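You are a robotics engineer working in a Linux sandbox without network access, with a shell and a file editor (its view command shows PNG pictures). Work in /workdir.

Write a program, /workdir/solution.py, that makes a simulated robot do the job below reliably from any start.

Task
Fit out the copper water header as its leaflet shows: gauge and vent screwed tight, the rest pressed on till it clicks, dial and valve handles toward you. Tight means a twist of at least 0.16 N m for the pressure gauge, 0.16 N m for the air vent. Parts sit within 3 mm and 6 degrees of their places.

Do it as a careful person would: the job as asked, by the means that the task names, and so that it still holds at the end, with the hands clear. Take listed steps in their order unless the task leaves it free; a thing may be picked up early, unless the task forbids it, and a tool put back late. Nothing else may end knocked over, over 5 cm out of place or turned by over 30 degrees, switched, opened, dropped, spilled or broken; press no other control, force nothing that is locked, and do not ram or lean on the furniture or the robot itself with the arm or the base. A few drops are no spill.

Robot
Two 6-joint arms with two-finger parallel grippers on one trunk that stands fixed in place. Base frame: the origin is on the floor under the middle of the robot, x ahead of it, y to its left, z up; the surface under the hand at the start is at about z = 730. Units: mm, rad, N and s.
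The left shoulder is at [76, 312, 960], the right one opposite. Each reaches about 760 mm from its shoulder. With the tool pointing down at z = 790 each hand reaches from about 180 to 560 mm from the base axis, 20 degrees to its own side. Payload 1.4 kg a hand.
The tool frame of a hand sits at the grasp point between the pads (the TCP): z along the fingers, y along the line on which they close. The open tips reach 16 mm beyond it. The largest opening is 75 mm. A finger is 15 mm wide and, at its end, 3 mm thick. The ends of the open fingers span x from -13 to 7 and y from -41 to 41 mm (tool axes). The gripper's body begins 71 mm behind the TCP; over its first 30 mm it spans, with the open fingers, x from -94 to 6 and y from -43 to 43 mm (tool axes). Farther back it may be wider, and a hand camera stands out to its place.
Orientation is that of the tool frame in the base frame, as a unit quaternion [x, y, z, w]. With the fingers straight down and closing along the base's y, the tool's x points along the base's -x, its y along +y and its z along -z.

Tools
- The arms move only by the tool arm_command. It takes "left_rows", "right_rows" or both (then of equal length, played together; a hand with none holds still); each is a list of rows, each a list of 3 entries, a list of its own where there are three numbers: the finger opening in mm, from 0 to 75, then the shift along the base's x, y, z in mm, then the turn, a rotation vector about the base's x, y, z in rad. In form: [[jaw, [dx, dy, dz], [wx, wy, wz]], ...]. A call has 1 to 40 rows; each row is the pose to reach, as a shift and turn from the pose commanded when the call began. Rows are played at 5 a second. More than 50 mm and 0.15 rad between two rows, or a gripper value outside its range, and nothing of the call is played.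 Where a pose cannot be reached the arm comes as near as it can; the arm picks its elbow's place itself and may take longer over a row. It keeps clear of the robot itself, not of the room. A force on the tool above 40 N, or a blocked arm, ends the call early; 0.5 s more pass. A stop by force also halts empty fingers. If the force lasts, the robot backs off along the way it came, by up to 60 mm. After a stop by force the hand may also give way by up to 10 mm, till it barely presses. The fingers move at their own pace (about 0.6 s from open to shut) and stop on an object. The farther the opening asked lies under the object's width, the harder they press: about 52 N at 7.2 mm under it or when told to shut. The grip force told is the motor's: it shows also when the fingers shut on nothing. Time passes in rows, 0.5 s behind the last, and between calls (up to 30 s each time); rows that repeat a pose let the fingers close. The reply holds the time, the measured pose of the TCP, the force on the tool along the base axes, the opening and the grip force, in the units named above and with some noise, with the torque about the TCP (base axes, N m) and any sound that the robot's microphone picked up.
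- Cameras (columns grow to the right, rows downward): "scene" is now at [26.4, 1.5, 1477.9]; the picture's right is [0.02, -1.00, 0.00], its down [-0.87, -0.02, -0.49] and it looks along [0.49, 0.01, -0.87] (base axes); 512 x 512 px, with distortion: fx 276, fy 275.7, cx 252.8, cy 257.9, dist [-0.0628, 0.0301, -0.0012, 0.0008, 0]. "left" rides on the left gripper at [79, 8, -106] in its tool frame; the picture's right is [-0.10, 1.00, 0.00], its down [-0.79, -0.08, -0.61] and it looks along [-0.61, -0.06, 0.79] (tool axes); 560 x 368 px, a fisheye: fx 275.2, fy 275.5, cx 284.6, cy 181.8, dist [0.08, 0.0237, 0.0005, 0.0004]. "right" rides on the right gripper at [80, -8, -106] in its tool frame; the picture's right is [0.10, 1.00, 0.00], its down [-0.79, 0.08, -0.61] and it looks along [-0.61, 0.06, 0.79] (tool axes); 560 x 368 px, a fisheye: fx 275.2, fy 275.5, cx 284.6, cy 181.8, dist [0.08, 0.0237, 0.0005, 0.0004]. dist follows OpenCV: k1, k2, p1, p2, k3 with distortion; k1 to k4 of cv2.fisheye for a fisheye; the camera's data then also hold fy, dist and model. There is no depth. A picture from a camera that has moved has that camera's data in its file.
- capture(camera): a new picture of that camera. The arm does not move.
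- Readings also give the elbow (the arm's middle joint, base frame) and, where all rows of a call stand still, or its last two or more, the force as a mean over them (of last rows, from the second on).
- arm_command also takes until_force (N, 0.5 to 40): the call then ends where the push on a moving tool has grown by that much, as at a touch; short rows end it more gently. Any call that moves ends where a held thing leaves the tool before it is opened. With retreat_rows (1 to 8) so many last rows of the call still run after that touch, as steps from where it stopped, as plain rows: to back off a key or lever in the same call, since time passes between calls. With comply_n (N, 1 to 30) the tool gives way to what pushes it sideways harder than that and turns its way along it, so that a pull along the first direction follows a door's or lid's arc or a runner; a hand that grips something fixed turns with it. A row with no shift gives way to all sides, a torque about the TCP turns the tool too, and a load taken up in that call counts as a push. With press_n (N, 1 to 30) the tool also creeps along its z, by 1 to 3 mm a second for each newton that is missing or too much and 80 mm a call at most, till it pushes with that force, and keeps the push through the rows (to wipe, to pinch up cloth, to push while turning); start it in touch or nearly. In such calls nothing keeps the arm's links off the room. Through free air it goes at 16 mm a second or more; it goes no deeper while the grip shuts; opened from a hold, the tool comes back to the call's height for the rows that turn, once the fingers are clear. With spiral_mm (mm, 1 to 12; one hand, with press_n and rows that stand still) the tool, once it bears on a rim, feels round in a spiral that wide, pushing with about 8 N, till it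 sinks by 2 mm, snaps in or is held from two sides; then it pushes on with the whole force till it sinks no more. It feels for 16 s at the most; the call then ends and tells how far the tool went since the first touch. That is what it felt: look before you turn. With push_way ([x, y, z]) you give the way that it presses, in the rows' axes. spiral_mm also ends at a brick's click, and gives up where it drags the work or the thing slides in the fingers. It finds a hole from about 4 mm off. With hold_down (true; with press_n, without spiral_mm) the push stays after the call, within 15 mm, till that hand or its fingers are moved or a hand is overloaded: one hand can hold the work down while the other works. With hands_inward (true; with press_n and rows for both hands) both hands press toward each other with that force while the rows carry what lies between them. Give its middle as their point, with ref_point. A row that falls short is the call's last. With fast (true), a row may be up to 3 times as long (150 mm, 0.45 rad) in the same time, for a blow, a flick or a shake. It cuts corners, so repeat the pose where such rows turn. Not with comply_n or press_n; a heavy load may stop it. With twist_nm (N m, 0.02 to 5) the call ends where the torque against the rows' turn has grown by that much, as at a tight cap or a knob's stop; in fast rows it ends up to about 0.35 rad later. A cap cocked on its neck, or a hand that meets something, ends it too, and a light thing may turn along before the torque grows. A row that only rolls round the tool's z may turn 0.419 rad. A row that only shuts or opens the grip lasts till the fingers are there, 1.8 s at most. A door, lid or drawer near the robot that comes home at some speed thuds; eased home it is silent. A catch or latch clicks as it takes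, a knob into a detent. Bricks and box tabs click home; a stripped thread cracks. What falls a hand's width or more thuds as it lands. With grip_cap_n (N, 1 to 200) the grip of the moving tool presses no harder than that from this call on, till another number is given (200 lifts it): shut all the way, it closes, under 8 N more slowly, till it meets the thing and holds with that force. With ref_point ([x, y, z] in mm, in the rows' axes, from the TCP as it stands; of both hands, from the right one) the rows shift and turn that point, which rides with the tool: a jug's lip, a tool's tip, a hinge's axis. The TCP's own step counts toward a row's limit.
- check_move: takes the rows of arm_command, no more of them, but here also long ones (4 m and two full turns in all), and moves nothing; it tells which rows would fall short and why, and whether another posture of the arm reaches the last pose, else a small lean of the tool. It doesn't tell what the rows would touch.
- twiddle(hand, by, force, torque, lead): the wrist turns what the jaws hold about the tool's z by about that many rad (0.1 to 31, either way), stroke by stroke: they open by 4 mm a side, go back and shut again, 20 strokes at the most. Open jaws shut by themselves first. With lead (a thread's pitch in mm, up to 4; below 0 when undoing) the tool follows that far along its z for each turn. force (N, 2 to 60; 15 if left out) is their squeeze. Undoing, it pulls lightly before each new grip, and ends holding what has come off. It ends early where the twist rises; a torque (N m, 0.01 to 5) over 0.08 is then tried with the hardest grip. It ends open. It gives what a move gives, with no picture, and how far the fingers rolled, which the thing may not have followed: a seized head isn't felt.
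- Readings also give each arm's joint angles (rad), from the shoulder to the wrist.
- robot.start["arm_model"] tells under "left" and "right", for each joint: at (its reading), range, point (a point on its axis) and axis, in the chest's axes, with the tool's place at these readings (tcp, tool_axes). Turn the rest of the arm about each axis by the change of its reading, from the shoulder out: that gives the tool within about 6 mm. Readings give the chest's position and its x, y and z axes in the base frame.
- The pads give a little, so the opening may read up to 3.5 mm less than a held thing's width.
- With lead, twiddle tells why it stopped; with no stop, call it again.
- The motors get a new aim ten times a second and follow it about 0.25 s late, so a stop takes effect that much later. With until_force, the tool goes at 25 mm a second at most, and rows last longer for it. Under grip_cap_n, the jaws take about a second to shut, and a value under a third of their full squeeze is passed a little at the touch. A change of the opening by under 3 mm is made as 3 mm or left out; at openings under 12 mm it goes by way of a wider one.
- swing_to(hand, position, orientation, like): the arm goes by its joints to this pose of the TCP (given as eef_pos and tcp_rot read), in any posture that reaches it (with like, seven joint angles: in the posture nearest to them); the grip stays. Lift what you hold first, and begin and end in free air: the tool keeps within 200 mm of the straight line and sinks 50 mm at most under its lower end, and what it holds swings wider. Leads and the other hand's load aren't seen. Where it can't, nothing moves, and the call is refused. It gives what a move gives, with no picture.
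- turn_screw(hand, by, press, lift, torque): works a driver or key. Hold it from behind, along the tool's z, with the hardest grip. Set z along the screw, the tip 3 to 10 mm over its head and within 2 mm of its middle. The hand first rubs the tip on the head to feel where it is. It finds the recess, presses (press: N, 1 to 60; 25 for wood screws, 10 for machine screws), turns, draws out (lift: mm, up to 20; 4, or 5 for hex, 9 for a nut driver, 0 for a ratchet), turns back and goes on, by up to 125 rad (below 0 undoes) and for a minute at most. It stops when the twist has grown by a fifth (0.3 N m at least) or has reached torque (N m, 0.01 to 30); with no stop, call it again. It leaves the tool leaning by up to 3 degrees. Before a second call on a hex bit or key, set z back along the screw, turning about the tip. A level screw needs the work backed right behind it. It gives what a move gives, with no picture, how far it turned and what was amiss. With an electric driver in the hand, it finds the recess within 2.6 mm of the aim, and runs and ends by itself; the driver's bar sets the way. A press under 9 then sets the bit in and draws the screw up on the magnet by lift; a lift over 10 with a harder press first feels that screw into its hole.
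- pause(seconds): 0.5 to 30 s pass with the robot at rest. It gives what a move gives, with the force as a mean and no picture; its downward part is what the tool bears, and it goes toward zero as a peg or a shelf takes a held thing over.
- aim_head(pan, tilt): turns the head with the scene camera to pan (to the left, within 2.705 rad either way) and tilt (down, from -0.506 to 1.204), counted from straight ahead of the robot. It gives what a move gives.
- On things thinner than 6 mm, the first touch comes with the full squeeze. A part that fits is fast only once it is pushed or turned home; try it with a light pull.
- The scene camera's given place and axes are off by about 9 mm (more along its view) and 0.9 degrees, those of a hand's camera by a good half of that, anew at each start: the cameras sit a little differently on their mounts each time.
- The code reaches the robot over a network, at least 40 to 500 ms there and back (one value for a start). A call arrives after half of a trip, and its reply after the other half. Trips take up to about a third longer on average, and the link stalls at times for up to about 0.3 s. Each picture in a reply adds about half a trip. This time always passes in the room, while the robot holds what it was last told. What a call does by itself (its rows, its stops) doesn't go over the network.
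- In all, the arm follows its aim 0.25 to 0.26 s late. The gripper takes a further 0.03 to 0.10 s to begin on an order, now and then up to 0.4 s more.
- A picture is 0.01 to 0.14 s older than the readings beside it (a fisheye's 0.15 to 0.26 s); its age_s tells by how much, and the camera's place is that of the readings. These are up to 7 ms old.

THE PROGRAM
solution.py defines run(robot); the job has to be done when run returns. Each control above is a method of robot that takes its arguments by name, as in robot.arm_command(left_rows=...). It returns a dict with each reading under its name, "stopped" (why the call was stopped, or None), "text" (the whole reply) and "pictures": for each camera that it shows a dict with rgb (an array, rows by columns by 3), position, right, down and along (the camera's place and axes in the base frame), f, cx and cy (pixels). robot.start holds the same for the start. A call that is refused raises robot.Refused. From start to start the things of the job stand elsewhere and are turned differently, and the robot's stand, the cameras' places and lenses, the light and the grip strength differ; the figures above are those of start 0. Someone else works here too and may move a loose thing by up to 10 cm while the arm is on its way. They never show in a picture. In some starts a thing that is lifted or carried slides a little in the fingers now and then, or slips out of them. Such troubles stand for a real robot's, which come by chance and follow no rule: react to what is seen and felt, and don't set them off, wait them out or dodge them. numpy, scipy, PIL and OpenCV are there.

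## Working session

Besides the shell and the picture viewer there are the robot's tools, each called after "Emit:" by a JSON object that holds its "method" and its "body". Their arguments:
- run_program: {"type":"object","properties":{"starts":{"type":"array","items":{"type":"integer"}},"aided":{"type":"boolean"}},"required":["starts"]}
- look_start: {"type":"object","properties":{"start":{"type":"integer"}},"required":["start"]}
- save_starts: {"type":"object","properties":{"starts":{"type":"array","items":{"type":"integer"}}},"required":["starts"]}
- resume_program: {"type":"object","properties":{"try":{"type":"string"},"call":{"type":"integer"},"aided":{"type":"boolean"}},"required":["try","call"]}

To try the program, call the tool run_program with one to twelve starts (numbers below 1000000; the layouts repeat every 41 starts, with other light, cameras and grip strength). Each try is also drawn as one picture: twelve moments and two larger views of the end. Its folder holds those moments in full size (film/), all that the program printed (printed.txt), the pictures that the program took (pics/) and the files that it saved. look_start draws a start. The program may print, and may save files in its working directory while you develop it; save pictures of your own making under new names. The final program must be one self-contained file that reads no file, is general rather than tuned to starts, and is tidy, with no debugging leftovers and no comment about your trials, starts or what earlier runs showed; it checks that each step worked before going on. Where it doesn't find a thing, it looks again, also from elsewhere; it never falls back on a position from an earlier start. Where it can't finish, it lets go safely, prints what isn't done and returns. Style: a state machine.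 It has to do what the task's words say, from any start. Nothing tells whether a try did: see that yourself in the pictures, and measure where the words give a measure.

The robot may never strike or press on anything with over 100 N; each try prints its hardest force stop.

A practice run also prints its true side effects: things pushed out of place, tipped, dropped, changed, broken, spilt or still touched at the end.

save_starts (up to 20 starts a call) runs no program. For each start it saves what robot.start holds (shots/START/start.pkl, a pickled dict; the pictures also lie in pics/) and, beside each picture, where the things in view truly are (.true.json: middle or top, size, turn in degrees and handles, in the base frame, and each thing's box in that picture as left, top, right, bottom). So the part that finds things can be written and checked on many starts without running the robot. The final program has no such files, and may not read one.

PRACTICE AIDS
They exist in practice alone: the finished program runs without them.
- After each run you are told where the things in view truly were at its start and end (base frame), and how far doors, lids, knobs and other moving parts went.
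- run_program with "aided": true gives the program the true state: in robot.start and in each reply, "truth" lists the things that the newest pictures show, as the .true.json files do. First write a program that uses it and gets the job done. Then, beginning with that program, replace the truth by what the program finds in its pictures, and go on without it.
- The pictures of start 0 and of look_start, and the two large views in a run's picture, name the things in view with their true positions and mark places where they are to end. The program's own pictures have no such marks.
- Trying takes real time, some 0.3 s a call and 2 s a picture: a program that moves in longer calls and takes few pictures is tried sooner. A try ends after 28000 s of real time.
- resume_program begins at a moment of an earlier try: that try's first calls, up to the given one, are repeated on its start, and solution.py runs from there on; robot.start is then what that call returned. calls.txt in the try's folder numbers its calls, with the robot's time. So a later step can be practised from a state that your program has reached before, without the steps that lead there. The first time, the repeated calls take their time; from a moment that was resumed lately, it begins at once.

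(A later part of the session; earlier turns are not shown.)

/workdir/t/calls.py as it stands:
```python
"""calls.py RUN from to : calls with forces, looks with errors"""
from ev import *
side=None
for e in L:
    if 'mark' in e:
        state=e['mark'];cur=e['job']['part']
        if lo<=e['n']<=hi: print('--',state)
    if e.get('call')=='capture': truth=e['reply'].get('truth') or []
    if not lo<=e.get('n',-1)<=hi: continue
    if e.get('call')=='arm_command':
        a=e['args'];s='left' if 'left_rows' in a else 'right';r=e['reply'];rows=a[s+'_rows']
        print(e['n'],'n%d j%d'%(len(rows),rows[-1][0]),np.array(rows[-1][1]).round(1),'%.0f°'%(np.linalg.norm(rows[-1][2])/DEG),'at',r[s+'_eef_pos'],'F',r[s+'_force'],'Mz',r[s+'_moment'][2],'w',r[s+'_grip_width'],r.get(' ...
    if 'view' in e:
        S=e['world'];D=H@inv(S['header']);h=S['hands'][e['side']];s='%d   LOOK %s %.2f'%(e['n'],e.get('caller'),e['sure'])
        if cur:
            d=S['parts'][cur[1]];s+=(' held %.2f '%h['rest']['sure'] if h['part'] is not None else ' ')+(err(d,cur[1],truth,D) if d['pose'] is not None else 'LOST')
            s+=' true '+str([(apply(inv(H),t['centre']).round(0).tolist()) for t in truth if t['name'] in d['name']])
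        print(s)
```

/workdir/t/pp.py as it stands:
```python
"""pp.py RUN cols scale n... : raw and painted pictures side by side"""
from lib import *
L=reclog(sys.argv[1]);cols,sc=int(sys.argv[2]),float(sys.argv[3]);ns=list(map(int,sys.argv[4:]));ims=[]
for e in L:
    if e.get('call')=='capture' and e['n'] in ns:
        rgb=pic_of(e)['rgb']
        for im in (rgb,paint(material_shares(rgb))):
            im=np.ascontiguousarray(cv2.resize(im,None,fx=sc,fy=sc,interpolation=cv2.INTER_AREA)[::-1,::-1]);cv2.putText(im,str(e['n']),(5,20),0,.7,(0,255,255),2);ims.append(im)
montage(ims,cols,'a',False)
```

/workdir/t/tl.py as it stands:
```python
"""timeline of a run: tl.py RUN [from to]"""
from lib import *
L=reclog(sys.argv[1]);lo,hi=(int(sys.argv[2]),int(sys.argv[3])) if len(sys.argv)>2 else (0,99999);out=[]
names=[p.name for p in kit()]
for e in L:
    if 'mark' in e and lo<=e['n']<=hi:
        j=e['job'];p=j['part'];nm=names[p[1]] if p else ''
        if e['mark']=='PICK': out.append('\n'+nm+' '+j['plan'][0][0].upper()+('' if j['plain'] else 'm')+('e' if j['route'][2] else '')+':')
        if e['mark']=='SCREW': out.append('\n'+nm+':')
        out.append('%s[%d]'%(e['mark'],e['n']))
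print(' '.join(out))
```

```bash
cd /workdir && ./py t/pp.py 049_start274 4 0.8 444 446 452 458; ls runs/049_start274/film | head -20; ./py t/calls.py 048_start270 400 416 | cut -c1-200;  ./py t/calls.py 049_start280 592 602 | cut -c1-200; ./py t/calls.py 049_start283 390 412 | cut -c1-200
```

```text
00_0s.png
01_50s.png
02_105s.png
03_180s.png
04_288s.png
05_450s.png
06_627s.png
07_864s.png
08_1067s.png
09_1321s.png
10_1546s.png
11_1818s.png
400 n2 j0 [ 0.   0.  -3.7] 0° at [506.3, -245.1, 850.3] F [0.4, 0.3, 1.4] Mz -0.02 w 24.8  
401 n2 j0 [-0.9  0.3 -3.7] 0° at [505.8, -244.2, 847.6] F [-1.7, -0.2, 0.7] Mz -0.05 w 24.8  
402 n2 j0 [-0.4 -0.3 -3.7] 0° at [505.9, -245.0, 844.0] F [0.1, 0.6, 0.7] Mz 0.0 w 24.8  
403 n2 j0 [-0.4  0.3 -3.7] 0° at [505.8, -244.8, 840.0] F [-0.2, -0.1, 0.2] Mz 0.01 w 24.8  
404 n2 j0 [-0.3  0.1 -3.7] 0° at [505.3, -244.0, 836.0] F [0.8, 0.3, 0.7] Mz -0.01 w 24.8  
405 n2 j0 [ 0.1 -0.4 -3.7] 0° at [505.4, -244.3, 832.8] F [0.9, -0.4, 1.3] Mz -0.01 w 24.8  
406 n2 j0 [ 0.1 -0.2 -3.7] 0° at [506.2, -244.7, 829.6] F [0.4, -0.1, 2.9] Mz -0.01 w 24.8  
407 n2 j0 [-0.5  0.1 -3.7] 0° at [506.0, -245.1, 828.3] F [-3.8, 0.6, 8.5] Mz 0.0 w 24.8  
-- PRESS
408 n5 j0 [-31.5  -4.3 -19.2] 8° at [503.1, -245.4, 825.6] F [-1.2, 0.9, 13.0] Mz -0.01 w 24.8  
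409 n3 j0 [-14.7  -1.7 -10.2] 4° at [500.1, -246.0, 822.4] F [-0.5, 1.9, 20.8] Mz -0.03 w 24.8  
410 n4 j0 [-26.1  -3.  -14.1] 6° at [496.6, -246.2, 816.2] F [2.7, 1.7, 23.8] Mz -0.06 w 24.8  
411 n3 j0 [-10.4  -1.2  -9.5] 2° at [505.1, -245.4, 824.9] F [-9.9, 1.0, 22.0] Mz -0.09 w 24.8 snap stopped in row 3 (right hand): the force on the tool passed its limit at 43 N (the readings are from
412 n3 j0 [-19.3   0.4  -2.4] 5° at [503.0, -244.9, 826.3] F [3.1, 0.4, 0.5] Mz -0.09 w 24.8  
413 n4 j0 [25.1  2.9 12.4] 6° at [505.6, -244.8, 827.7] F [-3.2, 0.3, 3.0] Mz -0.01 w 24.8  
414 n3 j0 [9.1 1.  9.9] 2° at [506.3, -244.9, 828.9] F [-2.5, 0.2, -4.8] Mz -0.05 w 24.8  
415 n2 j38 [-0.  0. -0.] 0° at [509.2, -244.3, 831.1] F [2.2, -0.3, -0.3] Mz -0.04 w 38.9  
416 n5 j38 [-14.4   2.6  42.7] 0° at [496.4, -240.2, 874.8] F [3.7, -0.4, -1.8] Mz 0.01 w 38.9  
592   LOOK follow 0.93 [-0.61 -0.1  -2.12] tilt 90.2/90.0 yaw -0.3 foot -4 true [[58.0, -95.0, 12.0]]
593 n4 j39 [ -2.  -10.7 -25.6] 4° at [526.9, -227.7, 770.7] F [-6.4, -2.6, 1.7] Mz -0.04 w 38.9  
594   LOOK follow 0.94 [-0.85 -0.   -2.1 ] tilt 90.3/90.0 yaw -1.0 foot -4 true [[58.0, -95.0, 12.0]]
595 n3 j39 [  0.6  -3.3 -17.3] 3° at [531.0, -230.7, 754.6] F [-5.2, -2.3, 1.3] Mz -0.01 w 38.9  
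596 n2 j39 [-3.4  1.1 -2. ] 2° at [536.6, -227.2, 750.5] F [-5.6, -1.5, 3.4] Mz 0.01 w 39.3  
597 n2 j39 [-9.  -2.1  2. ] 3° at [532.6, -227.8, 750.2] F [-7.0, -3.9, 1.7] Mz 0.03 w 39.3  
598 n2 j39 [-5.  -1.3  2.2] 2° at [532.8, -227.7, 750.3] F [-6.0, -1.2, 2.0] Mz 0.02 w 39.3  
-- RECOVER
599 n3 j39 [-11.5  -2.1   2.4] 3° at [518.8, -230.5, 750.2] F [2.4, 0.1, -1.1] Mz -0.01 w 38.6  
600 n7 j39 [ -4.2 -15.4  42.3] 0° at [499.5, -249.5, 795.0] F [0.2, -0.5, -1.2] Mz 0.01 w 38.9  
-- CHOOSE
-- PICK
601 n7 j39 [ 24.4 -42.1   1.2] 28° at [521.4, -292.8, 798.6] F [4.3, 0.1, -0.3] Mz -0.04 w 38.9  
602   LOOK follow 0.92 [-0.56 -0.18 -1.19] tilt 90.4/90.0 yaw -1.6 foot -7 true [[54.0, -97.0, 11.0]]
390   LOOK look_at 0.86 LOST true [[-45.0, 285.0, 51.0]]
-- CHOOSE
-- PICK
391 n21 j75 [-375.7  289.6  161.7] 63° at [40.8, 543.5, 1018.0] F [-0.3, 1.3, 1.1] Mz -0.03 w 74.9  
392 n18 j39 [ 188.7  301.9 -215.1] 18° at [230.2, -242.0, 805.2] F [-0.5, 0.4, 0.9] Mz -0.03 w 38.9  
393   LOOK follow 0.94 [ 0.01 -0.08 -0.02] tilt 0.4/0.0 foot 0 true [[0.0, -125.0, 75.0], [-174.0, -179.0, 15.0]]
394 n4 j39 [  1.9  -4.4 -31.6] 1° at [231.4, -246.2, 774.3] F [0.0, 0.4, 1.5] Mz -0.01 w 38.9  
395   LOOK follow 0.93 [-0.19 -0.09 -0.32] tilt 0.2/0.0 foot 0 true [[0.0, -125.0, 75.0], [-174.0, -179.0, 15.0]]
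396 n3 j39 [  0.6  -1.5 -16.8] 1° at [233.0, -248.3, 757.2] F [-0.8, -1.0, 0.4] Mz 0.05 w 38.9  
397 n2 j0 [-0. -0. -0.] 0° at [233.0, -248.3, 757.2] F [-0.1, 0.5, -0.1] Mz 0.01 w 24.7  
398 n5 j0 [ 0.1  0.1 30.1] 0° at [232.1, -248.6, 786.1] F [0.1, -0.6, -1.4] Mz -0.01 w 0.0  stopped in row 5 (right hand): the held thing left the tool; the commanded pose is now the measured one
-- RECOVER
399 n2 j0 [ 0.9 -1.7 -0.3] 1° at [232.8, -249.9, 786.1] F [0.8, 0.8, -1.3] Mz 0.01 w 0.0  
-- CHOOSE
-- SEEK
400 n18 j75 [ 34.9  20.3 115.7] 98° at [268.4, -229.9, 901.9] F [-1.1, -0.5, 0.0] Mz -0.05 w 74.8  
401   LOOK look_at 0.94 LOST true [[0.0, -125.0, 75.0], [-173.0, -179.0, 15.0]]
402 n10 j75 [-35.4  -9.8 -64.6] 49° at [232.3, -239.4, 837.3] F [1.8, 0.1, 0.1] Mz 0.04 w 74.8  
403   LOOK look_at 0.91 LOST true [[0.0, -125.0, 75.0], [-173.0, -179.0, 15.0]]
-- CHOOSE
-- PICK
404 n22 j39 [  7.8 -16.8 -34.7] 121° at [240.6, -256.7, 801.7] F [-1.3, 0.0, -0.3] Mz -0.03 w 38.7  
405   LOOK follow 0.96 [ 0.41 -0.07 -0.27] tilt 0.6/0.0 foot 0 true [[0.0, -125.0, 75.0], [-173.0, -179.0, 15.0]]
406 n4 j39 [ -1.7   4.4 -29.3] 1° at [238.8, -251.7, 773.1] F [0.5, -0.7, 1.4] Mz -0.01 w 38.7  
407   LOOK follow 0.94 [0.82 0.04 0.07] tilt 0.7/0.0 foot 0 true [[0.0, -125.0, 75.0], [-173.0, -179.0, 15.0]]
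408 n3 j39 [ -0.6   2.6 -16.3] 0° at [238.5, -250.0, 757.5] F [-0.3, -0.1, 0.7] Mz -0.01 w 38.7  
409 n2 j39 [ 0.6  1.3 -0.3] 0° at [239.0, -248.3, 757.0] F [0.4, -0.4, 1.4] Mz -0.01 w 38.7  
410 n2 j0 [ 0. -0.  0.] 0° at [239.3, -248.8, 757.1] F [0.5, 1.1, 1.3] Mz 0.01 w 24.8  
411 n5 j0 [ 0.1  0.  30.1] 0° at [238.4, -248.3, 785.8] F [-0.2, 0.6, -1.3] Mz -0.01 w 0.0  stopped in row 5 (right hand): the held thing left the tool; the commanded pose is now the measured one
-- RECOVER
412 n2 j0 [ 0.4  0.3 -0.2] 0° at [238.5, -248.8, 785.7] F [-1.2, 0.0, 0.4] Mz -0.02 w 0.0  
-- CHOOSE
-- SEEK
```

View /workdir/v/a.png

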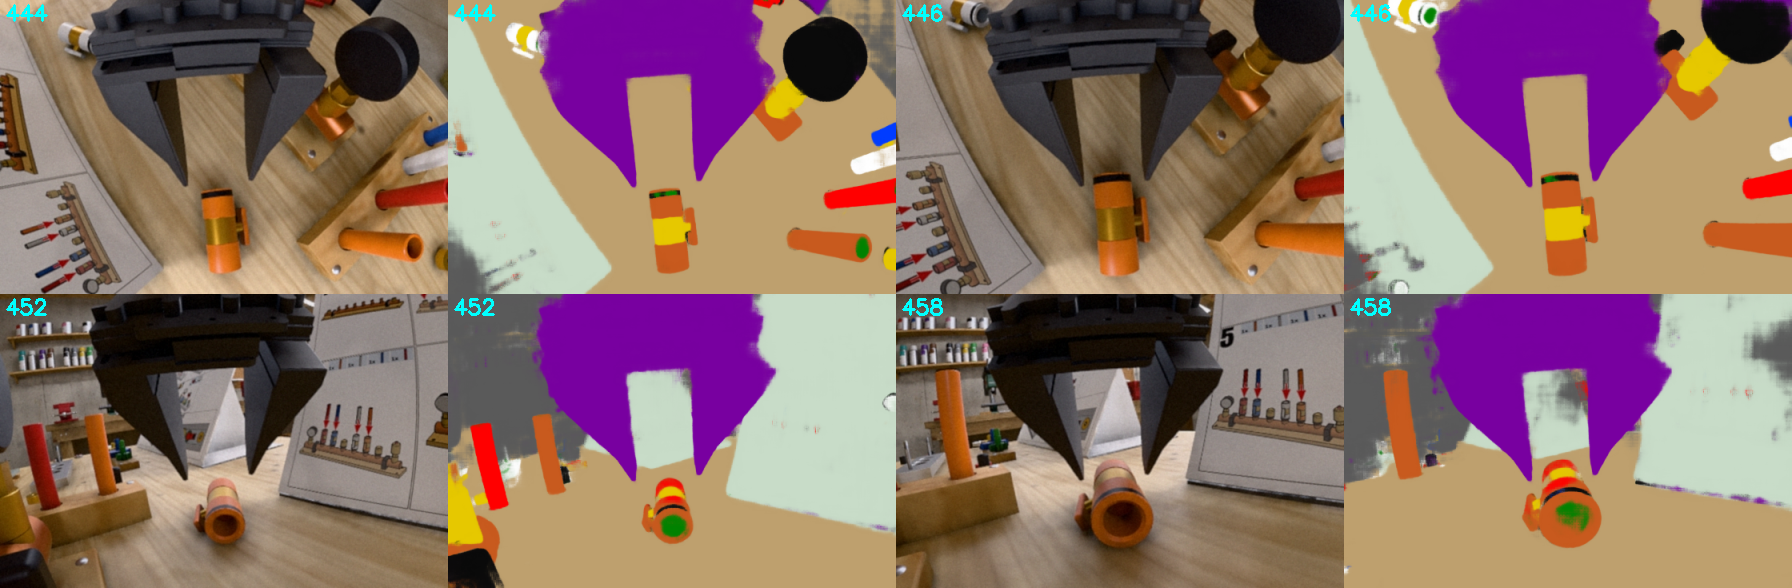

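```bash
cd /workdir && ./py t/calls.py 049_start247 180 262 | cut -c1-190;  ./py t/calls.py 049_start247 848 872 | cut -c1-190
```

```text
180 n2 j0 [ 0. -0. -0.] 2° at [560.8, -309.9, 840.3] F [2.5, 0.8, -0.3] Mz 0.28 w 30.9  
181 n2 j0 [ 0. -0. -0.] 2° at [560.8, -309.9, 840.2] F [-3.3, 0.7, -0.1] Mz 0.43 w 30.9  
182 n2 j0 [ 0. -0. -0.] 2° at [560.7, -309.8, 840.4] F [-3.3, -0.9, -0.8] Mz 0.54 w 30.8  
183 n3 j0 [-0.5 -0.3 -0.4] 4° at [560.7, -309.9, 840.1] F [6.5, 1.3, 1.8] Mz -0.1 w 30.9  
184 n2 j46 [0. 0. 0.] 0° at [561.0, -309.1, 840.2] F [0.1, 0.7, -1.1] Mz 0.01 w 45.9  
185 n5 j46 [-2.3  5.3 44.6] 0° at [556.0, -304.8, 885.4] F [-2.2, -1.2, -0.4] Mz -0.01 w 45.9  
186   LOOK let_go 0.93 [-0.09  0.7  -0.01] tilt 1.2/0.0 foot 55 true [[0.0, -190.0, 91.0]]
-- CHECK
-- CHOOSE
-- PICK
187 n17 j54 [  61.7   91.1 -100.9] 78° at [621.3, -213.4, 786.3] F [-0.3, 0.8, 1.0] Mz -0.01 w 54.9  
188   LOOK follow 0.78 [ 0.52 -0.39  0.06] tilt 70.7/69.0 yaw 1.1 foot -17 true [[70.0, -62.0, 19.0]]
-- RECOVER
189 n2 j54 [3.6 0.3 1.8] 0° at [624.6, -213.5, 786.6] F [-4.7, 0.6, 0.8] Mz -0.01 w 54.9  
190 n7 j54 [ -9.2 -13.8  41.7] 0° at [614.7, -227.4, 825.6] F [4.3, -0.4, -1.1] Mz -0.01 w 54.9  
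-- CHOOSE
-- PICK
191 n17 j43 [ 23.6 113.3 -29.1] 89° at [637.3, -114.2, 799.6] F [-9.3, -2.0, 1.0] Mz -0.05 w 42.8  
192   LOOK follow 0.92 [ 0.08  0.31 -0.87] tilt 89.7/90.0 yaw -0.2 foot -7 true [[93.0, -1.0, 11.0]]
193 n4 j43 [  4.8  13.8 -32.1] 1° at [640.9, -99.3, 767.1] F [-8.7, -1.1, 1.4] Mz 0.01 w 42.8  
194   LOOK follow 0.77 [ 0.02  0.37 -0.95] tilt 89.9/90.0 yaw -0.6 foot -7 true [[93.0, -1.0, 11.0]]
195 n3 j43 [  2.7   4.5 -14.4] 0° at [644.9, -94.8, 753.8] F [0.4, -1.0, 3.3] Mz 0.03 w 42.8  
196 n2 j43 [-1.1 -0.5 -0.9] 0° at [644.7, -95.3, 753.4] F [-9.5, -2.2, 3.6] Mz 0.0 w 42.8  
197 n2 j0 [-0.  0. -0.] 0° at [646.8, -94.8, 753.9] F [2.9, 0.4, 2.3] Mz -0.05 w 24.8  
198 n5 j0 [ 0.1 -0.  30. ] 0° at [643.7, -96.4, 779.2] F [1.9, 0.3, -0.8] Mz -0.02 w 24.8  
199   LOOK pick 0.80 held 0.56 [ 0.63  0.67 -0.29] tilt 89.8/90.0 yaw -0.4 foot 16 true [[87.0, -3.0, 35.0]]
-- CARRY
200 n23 j0 [-173.4   57.7    5.9] 41° at [469.5, -38.2, 782.5] F [1.6, 0.0, -1.9] Mz 0.01 w 24.8  
201   LOOK watch_load 0.86 held 0.70 [-0.26  0.75 -1.21] tilt 89.4/89.0 yaw -1.0 foot 18 true [[-102.0, 55.0, 38.0]]
-- PUT_DOWN
202 n4 j0 [  0.2   1.  -20.3] 1° at [469.9, -36.6, 766.6] F [-1.1, -2.5, 0.0] Mz 0.01 w 24.8  
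203 n2 j0 [-0.2 -1.  -4.6] 0° at [469.8, -38.0, 761.8] F [-1.9, -0.8, 2.0] Mz -0.04 w 24.8  
204 n2 j0 [-0.  -0.  -5.4] 0° at [468.3, -38.9, 756.9] F [0.1, 0.6, 0.6] Mz 0.01 w 24.8  
205 n2 j0 [-0.  -0.  -2.3] 0° at [469.1, -38.3, 755.4] F [-2.1, -1.3, 2.6] Mz 0.02 w 24.8  
206 n2 j0 [-0.7 -0.6 -2.3] 0° at [469.7, -38.3, 755.4] F [0.3, -0.6, 3.8] Mz -0.03 w 24.8  
207 n2 j38 [ 0. -0.  0.] 0° at [469.3, -37.7, 754.9] F [0.2, -0.7, 3.8] Mz 0.02 w 38.8  
208 n5 j38 [-15.   -8.   41.5] 0° at [454.3, -45.5, 793.5] F [3.2, 1.3, -1.1] Mz 0.06 w 38.8  
209   LOOK let_go 0.90 [ 0.22 -0.   -1.03] tilt 90.0/90.0 yaw -0.8 foot -7 true [[-102.0, 57.0, 11.0]]
-- CHOOSE
-- CHOOSE
-- SEEK
210 n13 j75 [ 120.5 -132.3  104.8] 40° at [574.4, -180.1, 896.9] F [2.2, 1.0, 0.5] Mz 0.03 w 74.8  
211   LOOK look_at 0.97 LOST true [[65.0, -64.0, 19.0]]
212 n14 j75 [ 20.2 -25.7 -13.8] 73° at [596.5, -204.3, 886.3] F [-1.6, 1.0, -0.4] Mz -0.01 w 74.8  
213   LOOK look_at 0.84 LOST true [[65.0, -64.0, 19.0]]
-- CHOOSE
-- PICK
214 n17 j71 [ 30.5  -4.6 -71.5] 93° at [625.5, -209.5, 813.1] F [-3.7, 0.2, 0.8] Mz -0.01 w 71.7  
215   LOOK follow 0.81 [ 0.38 -0.36 -0.52] tilt 69.5/69.0 yaw 1.1 foot -17 true [[65.0, -64.0, 19.0]]
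216 n4 j71 [  1.1   2.4 -27.8] 1° at [626.5, -206.7, 785.7] F [-3.7, 0.9, 1.2] Mz -0.03 w 71.7  
217   LOOK follow 0.86 [ 0.83 -0.32 -0.58] tilt 69.0/69.0 yaw 1.4 foot -17 true [[65.0, -64.0, 19.0]]
218 n3 j71 [ -0.1   1.  -16.4] 0° at [626.8, -206.0, 769.2] F [-4.3, 0.3, 0.9] Mz 0.01 w 71.7  
219 n2 j0 [ 0. -0.  0.] 0° at [630.0, -203.3, 774.5] F [-0.3, 0.0, 2.1] Mz -0.01 w 45.4  
220 n5 j0 [-0.  -0.  29.9] 0° at [625.4, -205.5, 794.1] F [4.8, -0.8, -1.1] Mz -0.03 w 45.1  
221   LOOK pick 0.85 held 0.80 [0.88 0.22 0.12] tilt 70.6/65.0 yaw -22.2 foot -2 true [[63.0, -63.0, 37.0]]
-- CARRY
222 n28 j0 [-193.1  284.9   37.7] 76° at [432.2, 76.5, 831.0] F [-0.1, 0.8, -2.7] Mz -0.05 w 45.1  
223   LOOK watch_load 0.88 held 0.70 [-0.43  1.64  0.09] tilt 1.2/7.0 yaw -6.6 foot 24 true [[-107.0, 196.0, 64.0]]
-- PUT_DOWN
224 n4 j0 [  1.5   3.6 -21.9] 4° at [433.8, 80.4, 812.0] F [-1.3, -1.7, 0.2] Mz 0.02 w 45.1  
225 n2 j0 [ 0.   0.  -4.3] 0° at [434.1, 81.6, 808.5] F [1.1, 0.8, -1.2] Mz 0.03 w 45.1  
226 n2 j0 [-0.3 -1.  -4.3] 0° at [434.0, 81.1, 804.0] F [-1.3, -0.6, -0.1] Mz 0.0 w 45.1  
227 n2 j0 [-0.  -0.  -2.3] 0° at [434.2, 81.7, 803.5] F [-1.4, -2.7, 0.9] Mz 0.01 w 45.1  
228 n2 j0 [-0.2 -0.5 -2.3] 0° at [434.7, 82.0, 803.1] F [0.7, 0.2, 2.7] Mz 0.04 w 45.1  
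229 n2 j0 [-0.6 -0.8 -2.3] 0° at [434.4, 81.2, 800.4] F [-0.1, 1.6, 0.2] Mz 0.03 w 0.0  stopped in row 2 (right hand): the held thing left the tool; the commanded pose is now the measured on
-- RECOVER
230 n2 j0 [-0.7  6.7  1.8] 2° at [433.7, 86.9, 801.9] F [-0.4, -0.4, 0.8] Mz -0.01 w 0.0  
-- CHOOSE
-- SEEK
231 n40 j0 [-393.1 -631.3  216.9] 149° at [38.7, -545.1, 1019.4] F [-0.7, -1.4, 0.2] Mz 0.05 w 0.0  
232 n28 j75 [ 383.3 -452.3 -107.8] 120° at [421.5, 90.9, 913.5] F [-1.9, 1.0, 0.4] Mz -0.03 w 75.0  
233   LOOK look_at 0.93 LOST true [[-81.0, 182.0, 11.0]]
234 n17 j75 [ 18.4 -28.9 -67.5] 97° at [441.2, 62.1, 843.5] F [1.9, -1.9, -0.3] Mz -0.02 w 75.0  
235   LOOK look_at 0.92 LOST true [[-81.0, 182.0, 11.0]]
-- CHOOSE
-- SEEK
236 n10 j75 [105.9 123.8  90.5] 49° at [545.2, 187.2, 934.4] F [2.5, -1.1, 0.6] Mz -0.01 w 75.0  
237   LOOK look_at 0.92 LOST true [[55.0, 285.0, 51.0]]
238 n16 j75 [ 35.3 -37.2 -59.7] 88° at [582.2, 148.0, 876.3] F [0.0, -0.8, 1.3] Mz -0.05 w 75.0  
239   LOOK look_at 0.98 LOST true [[55.0, 285.0, 51.0]]
-- CHOOSE
-- SEEK
240 n6 j75 [-78.7  23.6  60.1] 24° at [505.7, 173.4, 934.4] F [0.9, 0.1, -0.6] Mz 0.02 w 75.0  
241   LOOK look_at 0.95 LOST true [[5.0, 285.0, 51.0]]
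242 n17 j75 [ 38.7   1.1 -53.7] 95° at [542.5, 173.4, 882.4] F [-3.9, 1.5, -0.4] Mz 0.04 w 75.0  
243   LOOK look_at 0.93 LOST true [[5.0, 285.0, 51.0]]
-- CHOOSE
-- PICK
244 n8 j60 [-55.8 -94.  -84.1] 16° at [486.6, 79.0, 798.1] F [-0.3, 0.5, 1.4] Mz 0.0 w 61.0  
245   LOOK follow 0.90 [-0.27 -0.01 -1.94] tilt 90.9/90.0 yaw -0.4 foot 0 true [[-81.0, 182.0, 11.0]]
246 n4 j60 [ -0.2  -0.4 -30.8] 2° at [485.2, 78.7, 767.6] F [-0.9, 1.4, 1.2] Mz -0.02 w 61.0  
247   LOOK follow 0.88 [-0.3   0.12 -1.81] tilt 91.0/90.0 yaw -0.2 foot 0 true [[-81.0, 182.0, 11.0]]
248 n3 j60 [ -0.1  -1.8 -15.5] 0° at [485.4, 77.8, 751.7] F [-1.3, 1.1, 1.2] Mz 0.01 w 61.0  
249 n2 j0 [ 0. -0.  0.] 0° at [485.9, 76.7, 750.8] F [4.3, -1.0, 2.1] Mz 0.0 w 47.3  
250 n5 j0 [ 0.1  0.4 30. ] 0° at [486.4, 77.4, 778.7] F [1.2, -1.6, -0.4] Mz 0.0 w 0.0  stopped in row 5 (left hand): the held thing left the tool; the commanded pose is now the measured one
-- RECOVER
251 n3 j0 [ 8.6 -7.8 -0.3] 3° at [494.9, 70.2, 777.8] F [5.6, -2.8, -1.0] Mz -0.03 w 0.0  
-- CHOOSE
-- SEEK
252 n14 j75 [-50.1   6.2 132.7] 74° at [443.4, 77.9, 910.2] F [3.3, -2.2, 0.4] Mz 0.0 w 74.5  
253   LOOK look_at 0.90 LOST true [[-79.0, 182.0, 11.0]]
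254 n15 j75 [ 35.6 -33.7 -62.6] 80° at [481.0, 41.3, 849.7] F [-3.8, 1.0, 0.2] Mz -0.04 w 74.5  
255   LOOK look_at 0.96 LOST true [[-79.0, 182.0, 11.0]]
-- CHOOSE
-- PICK
256 n33 j75 [-440.4  503.1  169.1] 62° at [41.0, 544.2, 1017.8] F [-0.2, 2.0, 0.8] Mz 0.06 w 74.5  
257 n38 j60 [ 473.7  589.6 -165.4] 146° at [511.8, 44.0, 859.7] F [-0.4, -0.5, -0.1] Mz 0.01 w 60.7  
258 n4 j60 [-30.6  22.9 -54.6] 11° at [480.5, 68.3, 802.1] F [-5.1, -3.0, 0.5] Mz -0.01 w 60.7  
259   LOOK follow 0.89 [ 0.16 -0.16 -0.73] tilt 90.8/90.0 yaw -0.6 foot 0 true [[-79.0, 182.0, 11.0]]
260 n4 j60 [  4.2   4.6 -32. ] 1° at [484.9, 71.3, 767.4] F [-4.2, -2.3, 0.3] Mz -0.04 w 60.7  
261   LOOK follow 0.85 [ 0.15  0.08 -0.73] tilt 90.5/90.0 yaw -0.6 foot 0 true [[-79.0, 182.0, 11.0]]
262 n3 j60 [  1.3   3.9 -12.7] 0° at [487.4, 74.9, 754.8] F [-7.6, -5.2, 1.8] Mz -0.05 w 60.7  
848 n3 j28 [  3.6   5.7 -13.7] 1° at [511.1, 162.9, 829.3] F [3.6, 4.5, 0.0] Mz 0.0 w 28.7  
849 n2 j28 [-2.  -0.3 -1.8] 0° at [509.0, 162.7, 826.0] F [-1.4, 0.1, -0.2] Mz -0.03 w 28.7  
850 n2 j0 [ 0.  0. -0.] 0° at [508.8, 162.8, 825.8] F [1.6, 2.4, 1.2] Mz -0.02 w 14.5  
851 n7 j0 [-0.2 -0.3 45. ] 0° at [509.0, 162.4, 868.4] F [0.7, 1.6, -0.7] Mz 0.03 w 14.5  
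852   LOOK pick 0.96 held 0.94 [-0.32 -1.1   1.64] tilt 1.3/0.0 foot 48 true [[-45.0, 285.0, 93.0]]
-- CARRY
853 n23 j0 [  44.3 -304.9   94.9] 56° at [552.5, -143.2, 966.0] F [3.2, 1.4, -0.2] Mz 0.01 w 14.5  
854   LOOK watch_load 0.96 held 0.80 [-2.4  -0.38  0.17] tilt 1.9/1.0 foot 149 true [[0.0, -25.0, 194.0]]
-- SET_ON
855 n4 j0 [  0.1   0.5 -21.2] 2° at [553.1, -143.2, 944.9] F [1.2, 0.0, 0.9] Mz 0.01 w 14.5  
856   LOOK watch_load 0.91 held 0.79 [-1.6  -0.38  0.99] tilt 1.3/1.0 foot 128 true [[3.0, -26.0, 173.0]]
857 n2 j0 [-1.5  1.5 -0.9] 1° at [551.5, -141.9, 943.1] F [-2.8, -1.1, -1.3] Mz 0.01 w 14.5  
858   LOOK watch_load 0.90 held 0.81 [-2.16 -0.69 -0.1 ] tilt 0.9/0.0 foot 127 true [[0.0, -24.0, 172.0]]
859 n2 j0 [ 0.5 -0.3  1.1] 1° at [552.1, -141.8, 942.9] F [2.4, 1.2, 0.9] Mz -0.04 w 14.5  
860   LOOK watch_load 0.91 held 0.83 [-2.82 -0.89  0.12] tilt 1.3/0.0 foot 126 true [[1.0, -24.0, 171.0]]
861 n2 j0 [-0.1 -0.3  1.8] 1° at [552.7, -141.0, 944.3] F [3.1, 0.3, -0.4] Mz 0.03 w 14.5  
862 n2 j0 [-0.9 -1.3  0.5] 0° at [550.5, -142.4, 944.8] F [2.8, 0.9, 0.8] Mz 0.0 w 14.5  
863 n2 j0 [ 1.3 -0.1  0. ] 0° at [552.3, -142.2, 945.7] F [-2.1, -0.6, -0.3] Mz 0.02 w 14.5  
864   LOOK watch_load 0.90 held 0.77 [-2.12 -0.94  0.58] tilt 0.8/2.0 foot 129 true [[2.0, -24.0, 174.0]]
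865 n2 j0 [-0.3 -0.  -1.5] 1° at [552.9, -142.7, 944.5] F [-1.9, -1.3, 0.5] Mz 0.03 w 14.5  
866   LOOK watch_load 0.90 held 0.81 [-1.1  -0.12  0.79] tilt 1.6/1.0 foot 128 true [[2.0, -24.0, 173.0]]
-- RECOVER
867 n2 j0 [ 0.9 -0.5  0.3] 1° at [554.0, -142.8, 945.4] F [-2.3, -0.9, -0.9] Mz -0.01 w 14.5  
868 n5 j0 [-0. -0. 20.] 0° at [553.1, -143.3, 963.3] F [0.1, 0.6, -1.3] Mz 0.02 w 14.5  
869   LOOK recover 0.95 held 0.80 [-1.98 -0.65  0.67] tilt 0.3/1.0 foot 146 true [[2.0, -25.0, 191.0]]
-- CARRY
870 n3 j0 [ 0.2  0.6 -0.7] 0° at [553.3, -142.4, 963.7] F [-1.0, -1.8, -1.6] Mz 0.0 w 14.5  
871   LOOK watch_load 0.95 held 0.81 [-2.73 -0.47  0.1 ] tilt 0.3/1.0 foot 147 true [[3.0, -25.0, 192.0]]
-- SET_ON
872 n4 j0 [ -1.    0.5 -19.1] 0° at [551.8, -142.5, 947.2] F [0.4, -0.4, 0.5] Mz 0.02 w 14.5  
```

```bash
cd /workdir && ./py t/calls.py 049_start256 896 920 | cut -c1-190;  ./py t/calls.py 049_start256 1170 1190 | cut -c1-190; ./py t/tl.py 049_start256 | cut -c1-220; cat /tmp/ih.txt; ls -la /tmp/ih_all.pkl
```

```text
896 n2 j0 [5.9 4.  6.6] 2° at [456.6, -41.1, 820.1] F [2.3, 1.4, 2.8] Mz -0.01 w 24.6  
897 n2 j0 [2.6 1.8 2.5] 1° at [456.4, -40.4, 820.8] F [-2.6, -4.2, -2.1] Mz 0.04 w 24.6  
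898 n2 j38 [ 0. -0. -0.] 0° at [456.2, -40.0, 820.7] F [-2.3, -2.1, -1.1] Mz 0.05 w 38.6  
899 n5 j38 [-4.9 -3.6 44.7] 0° at [452.0, -44.1, 863.9] F [1.5, 0.2, -1.8] Mz 0.0 w 38.6  
900   LOOK let_go 0.92 [-0.43 -0.27  0.29] tilt 0.7/0.0 foot 60 true [[0.0, -125.0, 75.0], [0.0, 25.0, 75.0]]
-- CHECK
-- CHOOSE
-- PICK
901 n14 j39 [ 69.4  28.7 -69.6] 71° at [522.2, -15.3, 796.7] F [0.7, -0.3, 0.3] Mz 0.0 w 38.6  
902   LOOK follow 0.82 [-5.86 -1.64  5.86] tilt 89.3/90.0 yaw -179.6 foot -7 true [[62.0, 101.0, 11.0]]
903 n4 j39 [ -1.9   8.1 -29.6] 1° at [519.6, -7.3, 768.0] F [-0.6, -0.2, 0.7] Mz 0.01 w 38.6  
904   LOOK follow 0.70 [-5.95 -1.79  5.78] tilt 89.3/90.0 yaw -179.4 foot -7 true [[62.0, 101.0, 11.0]]
905 n3 j39 [ -1.    7.4 -15.2] 0° at [518.6, 0.2, 752.9] F [-3.5, -1.5, 0.5] Mz 0.02 w 38.6  
906 n2 j0 [ 0. -0.  0.] 0° at [518.1, -0.9, 751.2] F [-2.5, -0.2, 0.4] Mz 0.01 w 25.1  
907 n5 j0 [-0.  -0.2 30.1] 0° at [516.9, -0.6, 778.7] F [0.0, -0.6, -2.4] Mz 0.01 w 25.1  
908   LOOK pick 0.87 held 0.67 [-7.03 -0.93 -2.41] tilt 75.1/90.0 yaw -172.0 foot 19 true [[61.0, 100.0, 38.0]]
-- CARRY
909 n31 j0 [-186.9  -24.5   46.3] 89° at [330.7, -24.1, 827.3] F [0.8, 1.1, 0.0] Mz 0.0 w 25.1  
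910   LOOK watch_load 0.92 held 0.45 [-1.71 -6.48  0.13] tilt 1.0/15.0 yaw 141.4 foot 25 true [[-124.0, 49.0, 61.0]]
-- PUT_DOWN
911 n5 j0 [  0.1  -1.9 -24.4] 1° at [330.4, -26.1, 802.5] F [0.0, -0.5, 0.4] Mz 0.02 w 25.1  
912 n2 j0 [ 0.   0.  -5.3] 0° at [331.0, -26.5, 799.6] F [-0.6, -0.8, 2.2] Mz 0.01 w 25.1  
913 n2 j0 [ 0.   0.  -2.3] 0° at [332.3, -27.0, 799.4] F [-2.2, -2.1, 5.1] Mz 0.01 w 25.1  
914 n2 j39 [-0.  0.  0.] 0° at [332.1, -26.4, 798.1] F [-1.6, -0.1, 1.7] Mz -0.01 w 39.1  
915 n5 j39 [-11.2   4.8  43.5] 0° at [321.5, -22.1, 838.4] F [0.3, 0.1, -0.6] Mz 0.03 w 39.1  
916   LOOK let_go 0.58 LOST true [[-129.0, 50.0, 32.0]]
-- RECOVER
917 n2 j39 [ 0.6 -0.5 -3.2] 0° at [321.4, -21.7, 837.3] F [0.3, -0.3, 1.4] Mz 0.01 w 39.1  
-- CHOOSE
-- SEEK
918 n11 j75 [-8.8 15.5 75.3] 53° at [312.4, -6.9, 912.2] F [0.3, 0.9, 0.4] Mz -0.02 w 75.0  
919   LOOK look_at 0.94 LOST true [[-129.0, 50.0, 32.0]]
920 n13 j75 [  1.3 -27.6 -63.1] 67° at [313.4, -34.7, 847.5] F [2.2, 1.3, -1.3] Mz -0.04 w 75.0  
1170 n3 j0 [ 6.1 -6.7 10.4] 3° at [461.4, -138.1, 901.3] F [2.0, -2.1, 0.3] Mz 0.02 w 14.5  
1171   LOOK straighten 0.62 held 0.88 [-0.8   1.01  0.35] tilt 0.2/1.0 foot 102 true [[-1.0, -73.0, 147.0]]
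1172 n2 j28 [ 0. -0. -0.] 0° at [461.5, -139.4, 903.0] F [-1.6, 2.7, -0.8] Mz -0.02 w 28.5  
1173 n5 j28 [-12.2  13.   41.3] 0° at [449.2, -126.7, 942.2] F [1.7, -0.8, -1.0] Mz -0.03 w 28.5  
1174   LOOK let_go 0.72 [ 1.26 -0.82 -0.24] tilt 0.4/1.0 foot 102 true [[-1.0, -74.0, 147.0]]
-- CHECK
-- CHOOSE
-- PICK
1175 n17 j28 [-50.  344.  -99.6] 46° at [398.9, 217.8, 843.1] F [1.8, -0.8, -0.7] Mz 0.01 w 28.5  
1176   LOOK follow 0.67 LOST true [[-45.0, 285.0, 51.0]]
-- RECOVER
1177 n2 j28 [-0.3  0.5  0.5] 0° at [398.9, 217.8, 843.9] F [1.3, -0.5, -0.3] Mz 0.02 w 28.5  
-- CHOOSE
-- SEEK
1178 n7 j75 [117.4  -5.8  45.4] 20° at [516.4, 211.8, 891.1] F [-2.4, 0.4, -0.6] Mz 0.01 w 75.0  
1179   LOOK look_at 0.80 LOST true [[-45.0, 285.0, 51.0]]
1180 n19 j75 [ 23.8 -17.1 -62.5] 110° at [539.8, 195.3, 827.8] F [-2.8, 0.6, -0.5] Mz 0.02 w 75.0  
1181   LOOK look_at 0.82 LOST true [[-45.0, 285.0, 51.0]]
1182 n20 j75 [-194.2   30.1   74.8] 105° at [346.4, 224.4, 901.7] F [1.8, -1.3, 0.5] Mz -0.01 w 75.0  
1183   LOOK look_at 0.94 LOST true [[-45.0, 285.0, 51.0]]
1184 n12 j75 [ 73.4 -18.7 -32.3] 62° at [418.5, 205.8, 869.6] F [0.6, 1.4, -0.3] Mz 0.0 w 75.0  
1185   LOOK look_at 0.91 LOST true [[-45.0, 285.0, 51.0]]
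-- CHOOSE
-- PICK
1186 n24 j28 [ -4.1  23.4 -37.1] 136° at [415.1, 229.5, 832.8] F [-0.1, 0.3, 1.5] Mz 0.01 w 28.5  
1187   LOOK follow 0.45 LOST true [[-45.0, 285.0, 51.0]]
-- RECOVER
1188 n2 j28 [0.7 0.3 0.3] 1° at [415.6, 229.4, 833.0] F [-1.9, 0.0, 0.9] Mz 0.03 w 28.5  
-- CHOOSE
-- SEEK
1189 n11 j75 [ -3.  -24.2 101.9] 51° at [412.7, 205.3, 934.2] F [-0.2, -0.2, -1.1] Mz 0.0 w 75.0  
1190   LOOK look_at 0.91 LOST true [[-45.0, 285.0, 51.0]]
ORIENT[0] SURVEY[4] CHOOSE[25] 
pressure gauge Rm: PICK[25] CARRY[33] PUT_DOWN[35] CHOOSE[42] SEEK[42] CHOOSE[47] 
pressure gauge L: PICK[47] CARRY[55] PUT_DOWN[57] CHOOSE[63] SEEK[63] CHOOSE[69] 
pressure gauge L: PICK[69] CARRY[79] SET_ON[81] CHOOSE[95] 
pressure gauge: SCREW[95] CHECK[209] CHOOSE[209] UNSCREW[209] CHOOSE[293] 
pressure gauge L: PICK[293] CARRY[301] SET_ON[303] CHOOSE[326] SEEK[326] CHOOSE[352] SEEK[352] CHOOSE[357] 
pressure gauge: SCREW[357] CHECK[470] CHOOSE[470] UNSCREW[470] CHOOSE[553] 
pressure gauge L: PICK[553] CARRY[561] SET_ON[563] CHOOSE[580] SEEK[580] CHOOSE[584] 
pressure gauge: SCREW[584] CHECK[690] CHOOSE[690] 
air vent Rm: PICK[690] CARRY[699] PUT_DOWN[701] CHOOSE[711] 
air vent R: PICK[711] CARRY[719] SET_ON[721] CHOOSE[744] 
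air vent: SCREW[744] CHECK[844] CHOOSE[844] 
outer stop cap R: PICK[844] CARRY[852] SET_ON[854] PRESS[864] CHECK[871] CHOOSE[871] 
inner stop cap R: PICK[871] CARRY[879] SET_ON[881] PRESS[891] CHECK[900] CHOOSE[900] 
orange valve R: PICK[900] CARRY[908] PUT_DOWN[910] RECOVER[916] CHOOSE[917] SEEK[917] CHOOSE[921] 
orange valve R: PICK[921] CARRY[930] SET_ON[933] PRESS[944] CHECK[955] CHOOSE[957] 
white valve R: PICK[957] CARRY[965] PUT_DOWN[968] CHOOSE[976] SEEK[976] CHOOSE[981] 
white valve R: PICK[981] CARRY[990] SET_ON[992] PRESS[1004] CHECK[1015] CHOOSE[1017] 
blue valve L: PICK[1017] CARRY[1027] PUT_DOWN[1029] CHOOSE[1035] 
blue valve L: PICK[1035] CARRY[1044] SET_ON[1046] PRESS[1055] CHECK[1068] CHOOSE[1070] SEEK[1070] CHOOSE[1075] 
red valve Rm: PICK[1075] CARRY[1083] PUT_DOWN[1085] CHOOSE[1093] 
red valve L: PICK[1093] CARRY[1104] SET_ON[1106] PRESS[1116] CHECK[1127] CHOOSE[1129] 
orange pipe L: PICK[1129] CARRY[1137] SET_ON[1139] PRESS[1164] CHECK[1174] CHOOSE[1174] 
white pipe L: PICK[1174] RECOVER[1176] CHOOSE[1177] SEEK[1177] CHOOSE[1185] 
white pipe L: PICK[1185] RECOVER[1187] CHOOSE[1188] SEEK[1188] CHOOSE[1192] 
white pipe R: PICK[1192] CARRY[1202] SET_ON[1204] PRESS[1218] CHECK[1228] CHOOSE[1228] 
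blue pipe L: PICK[1228] CARRY[1239] SET_ON[1241] PRESS[1255] CHECK[1267] CHOOSE[1267] 
red pipe L: PICK[1267] CARRY[1276] SET_ON[1278] PRESS[1291] CHECK[1301] CHOOSE[1301] INSPECT[1301] CHOOSE[1305] SEEK[1305] CHOOSE[1311] 
white pipe R: PICK[1311] PRESS[1317] CHECK[1321] CHOOSE[1321] INSPECT[1321] FINISH[1325] END[1327]
-rw-r--r-- 1 agent agent 256704 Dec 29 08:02 /tmp/ih_all.pkl
```

```bash
cd /workdir; ps aux | grep -E "lab2|ih.py|train2" | grep -v grep; tail -3 lab2g.txt; ls -la /tmp/ih_all.pkl; wc -l src/*.py
```

```text
049_start247 174 of 206 bad 0 223s
-rw-r--r-- 1 agent agent 333686 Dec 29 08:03 /tmp/ih_all.pkl
   115 src/a_geom.py
   200 src/b_shapes.py
    66 src/c_things.py
    47 src/d_camera.py
    56 src/e_classifier.py
   204 src/f_fitting.py
   278 src/g_kinematics.py
   264 src/h_grasps.py
   218 src/i_hands.py
   460 src/j_workplace.py
   566 src/k_job.py
  1322 src/z_weights.py
  3796 total
```

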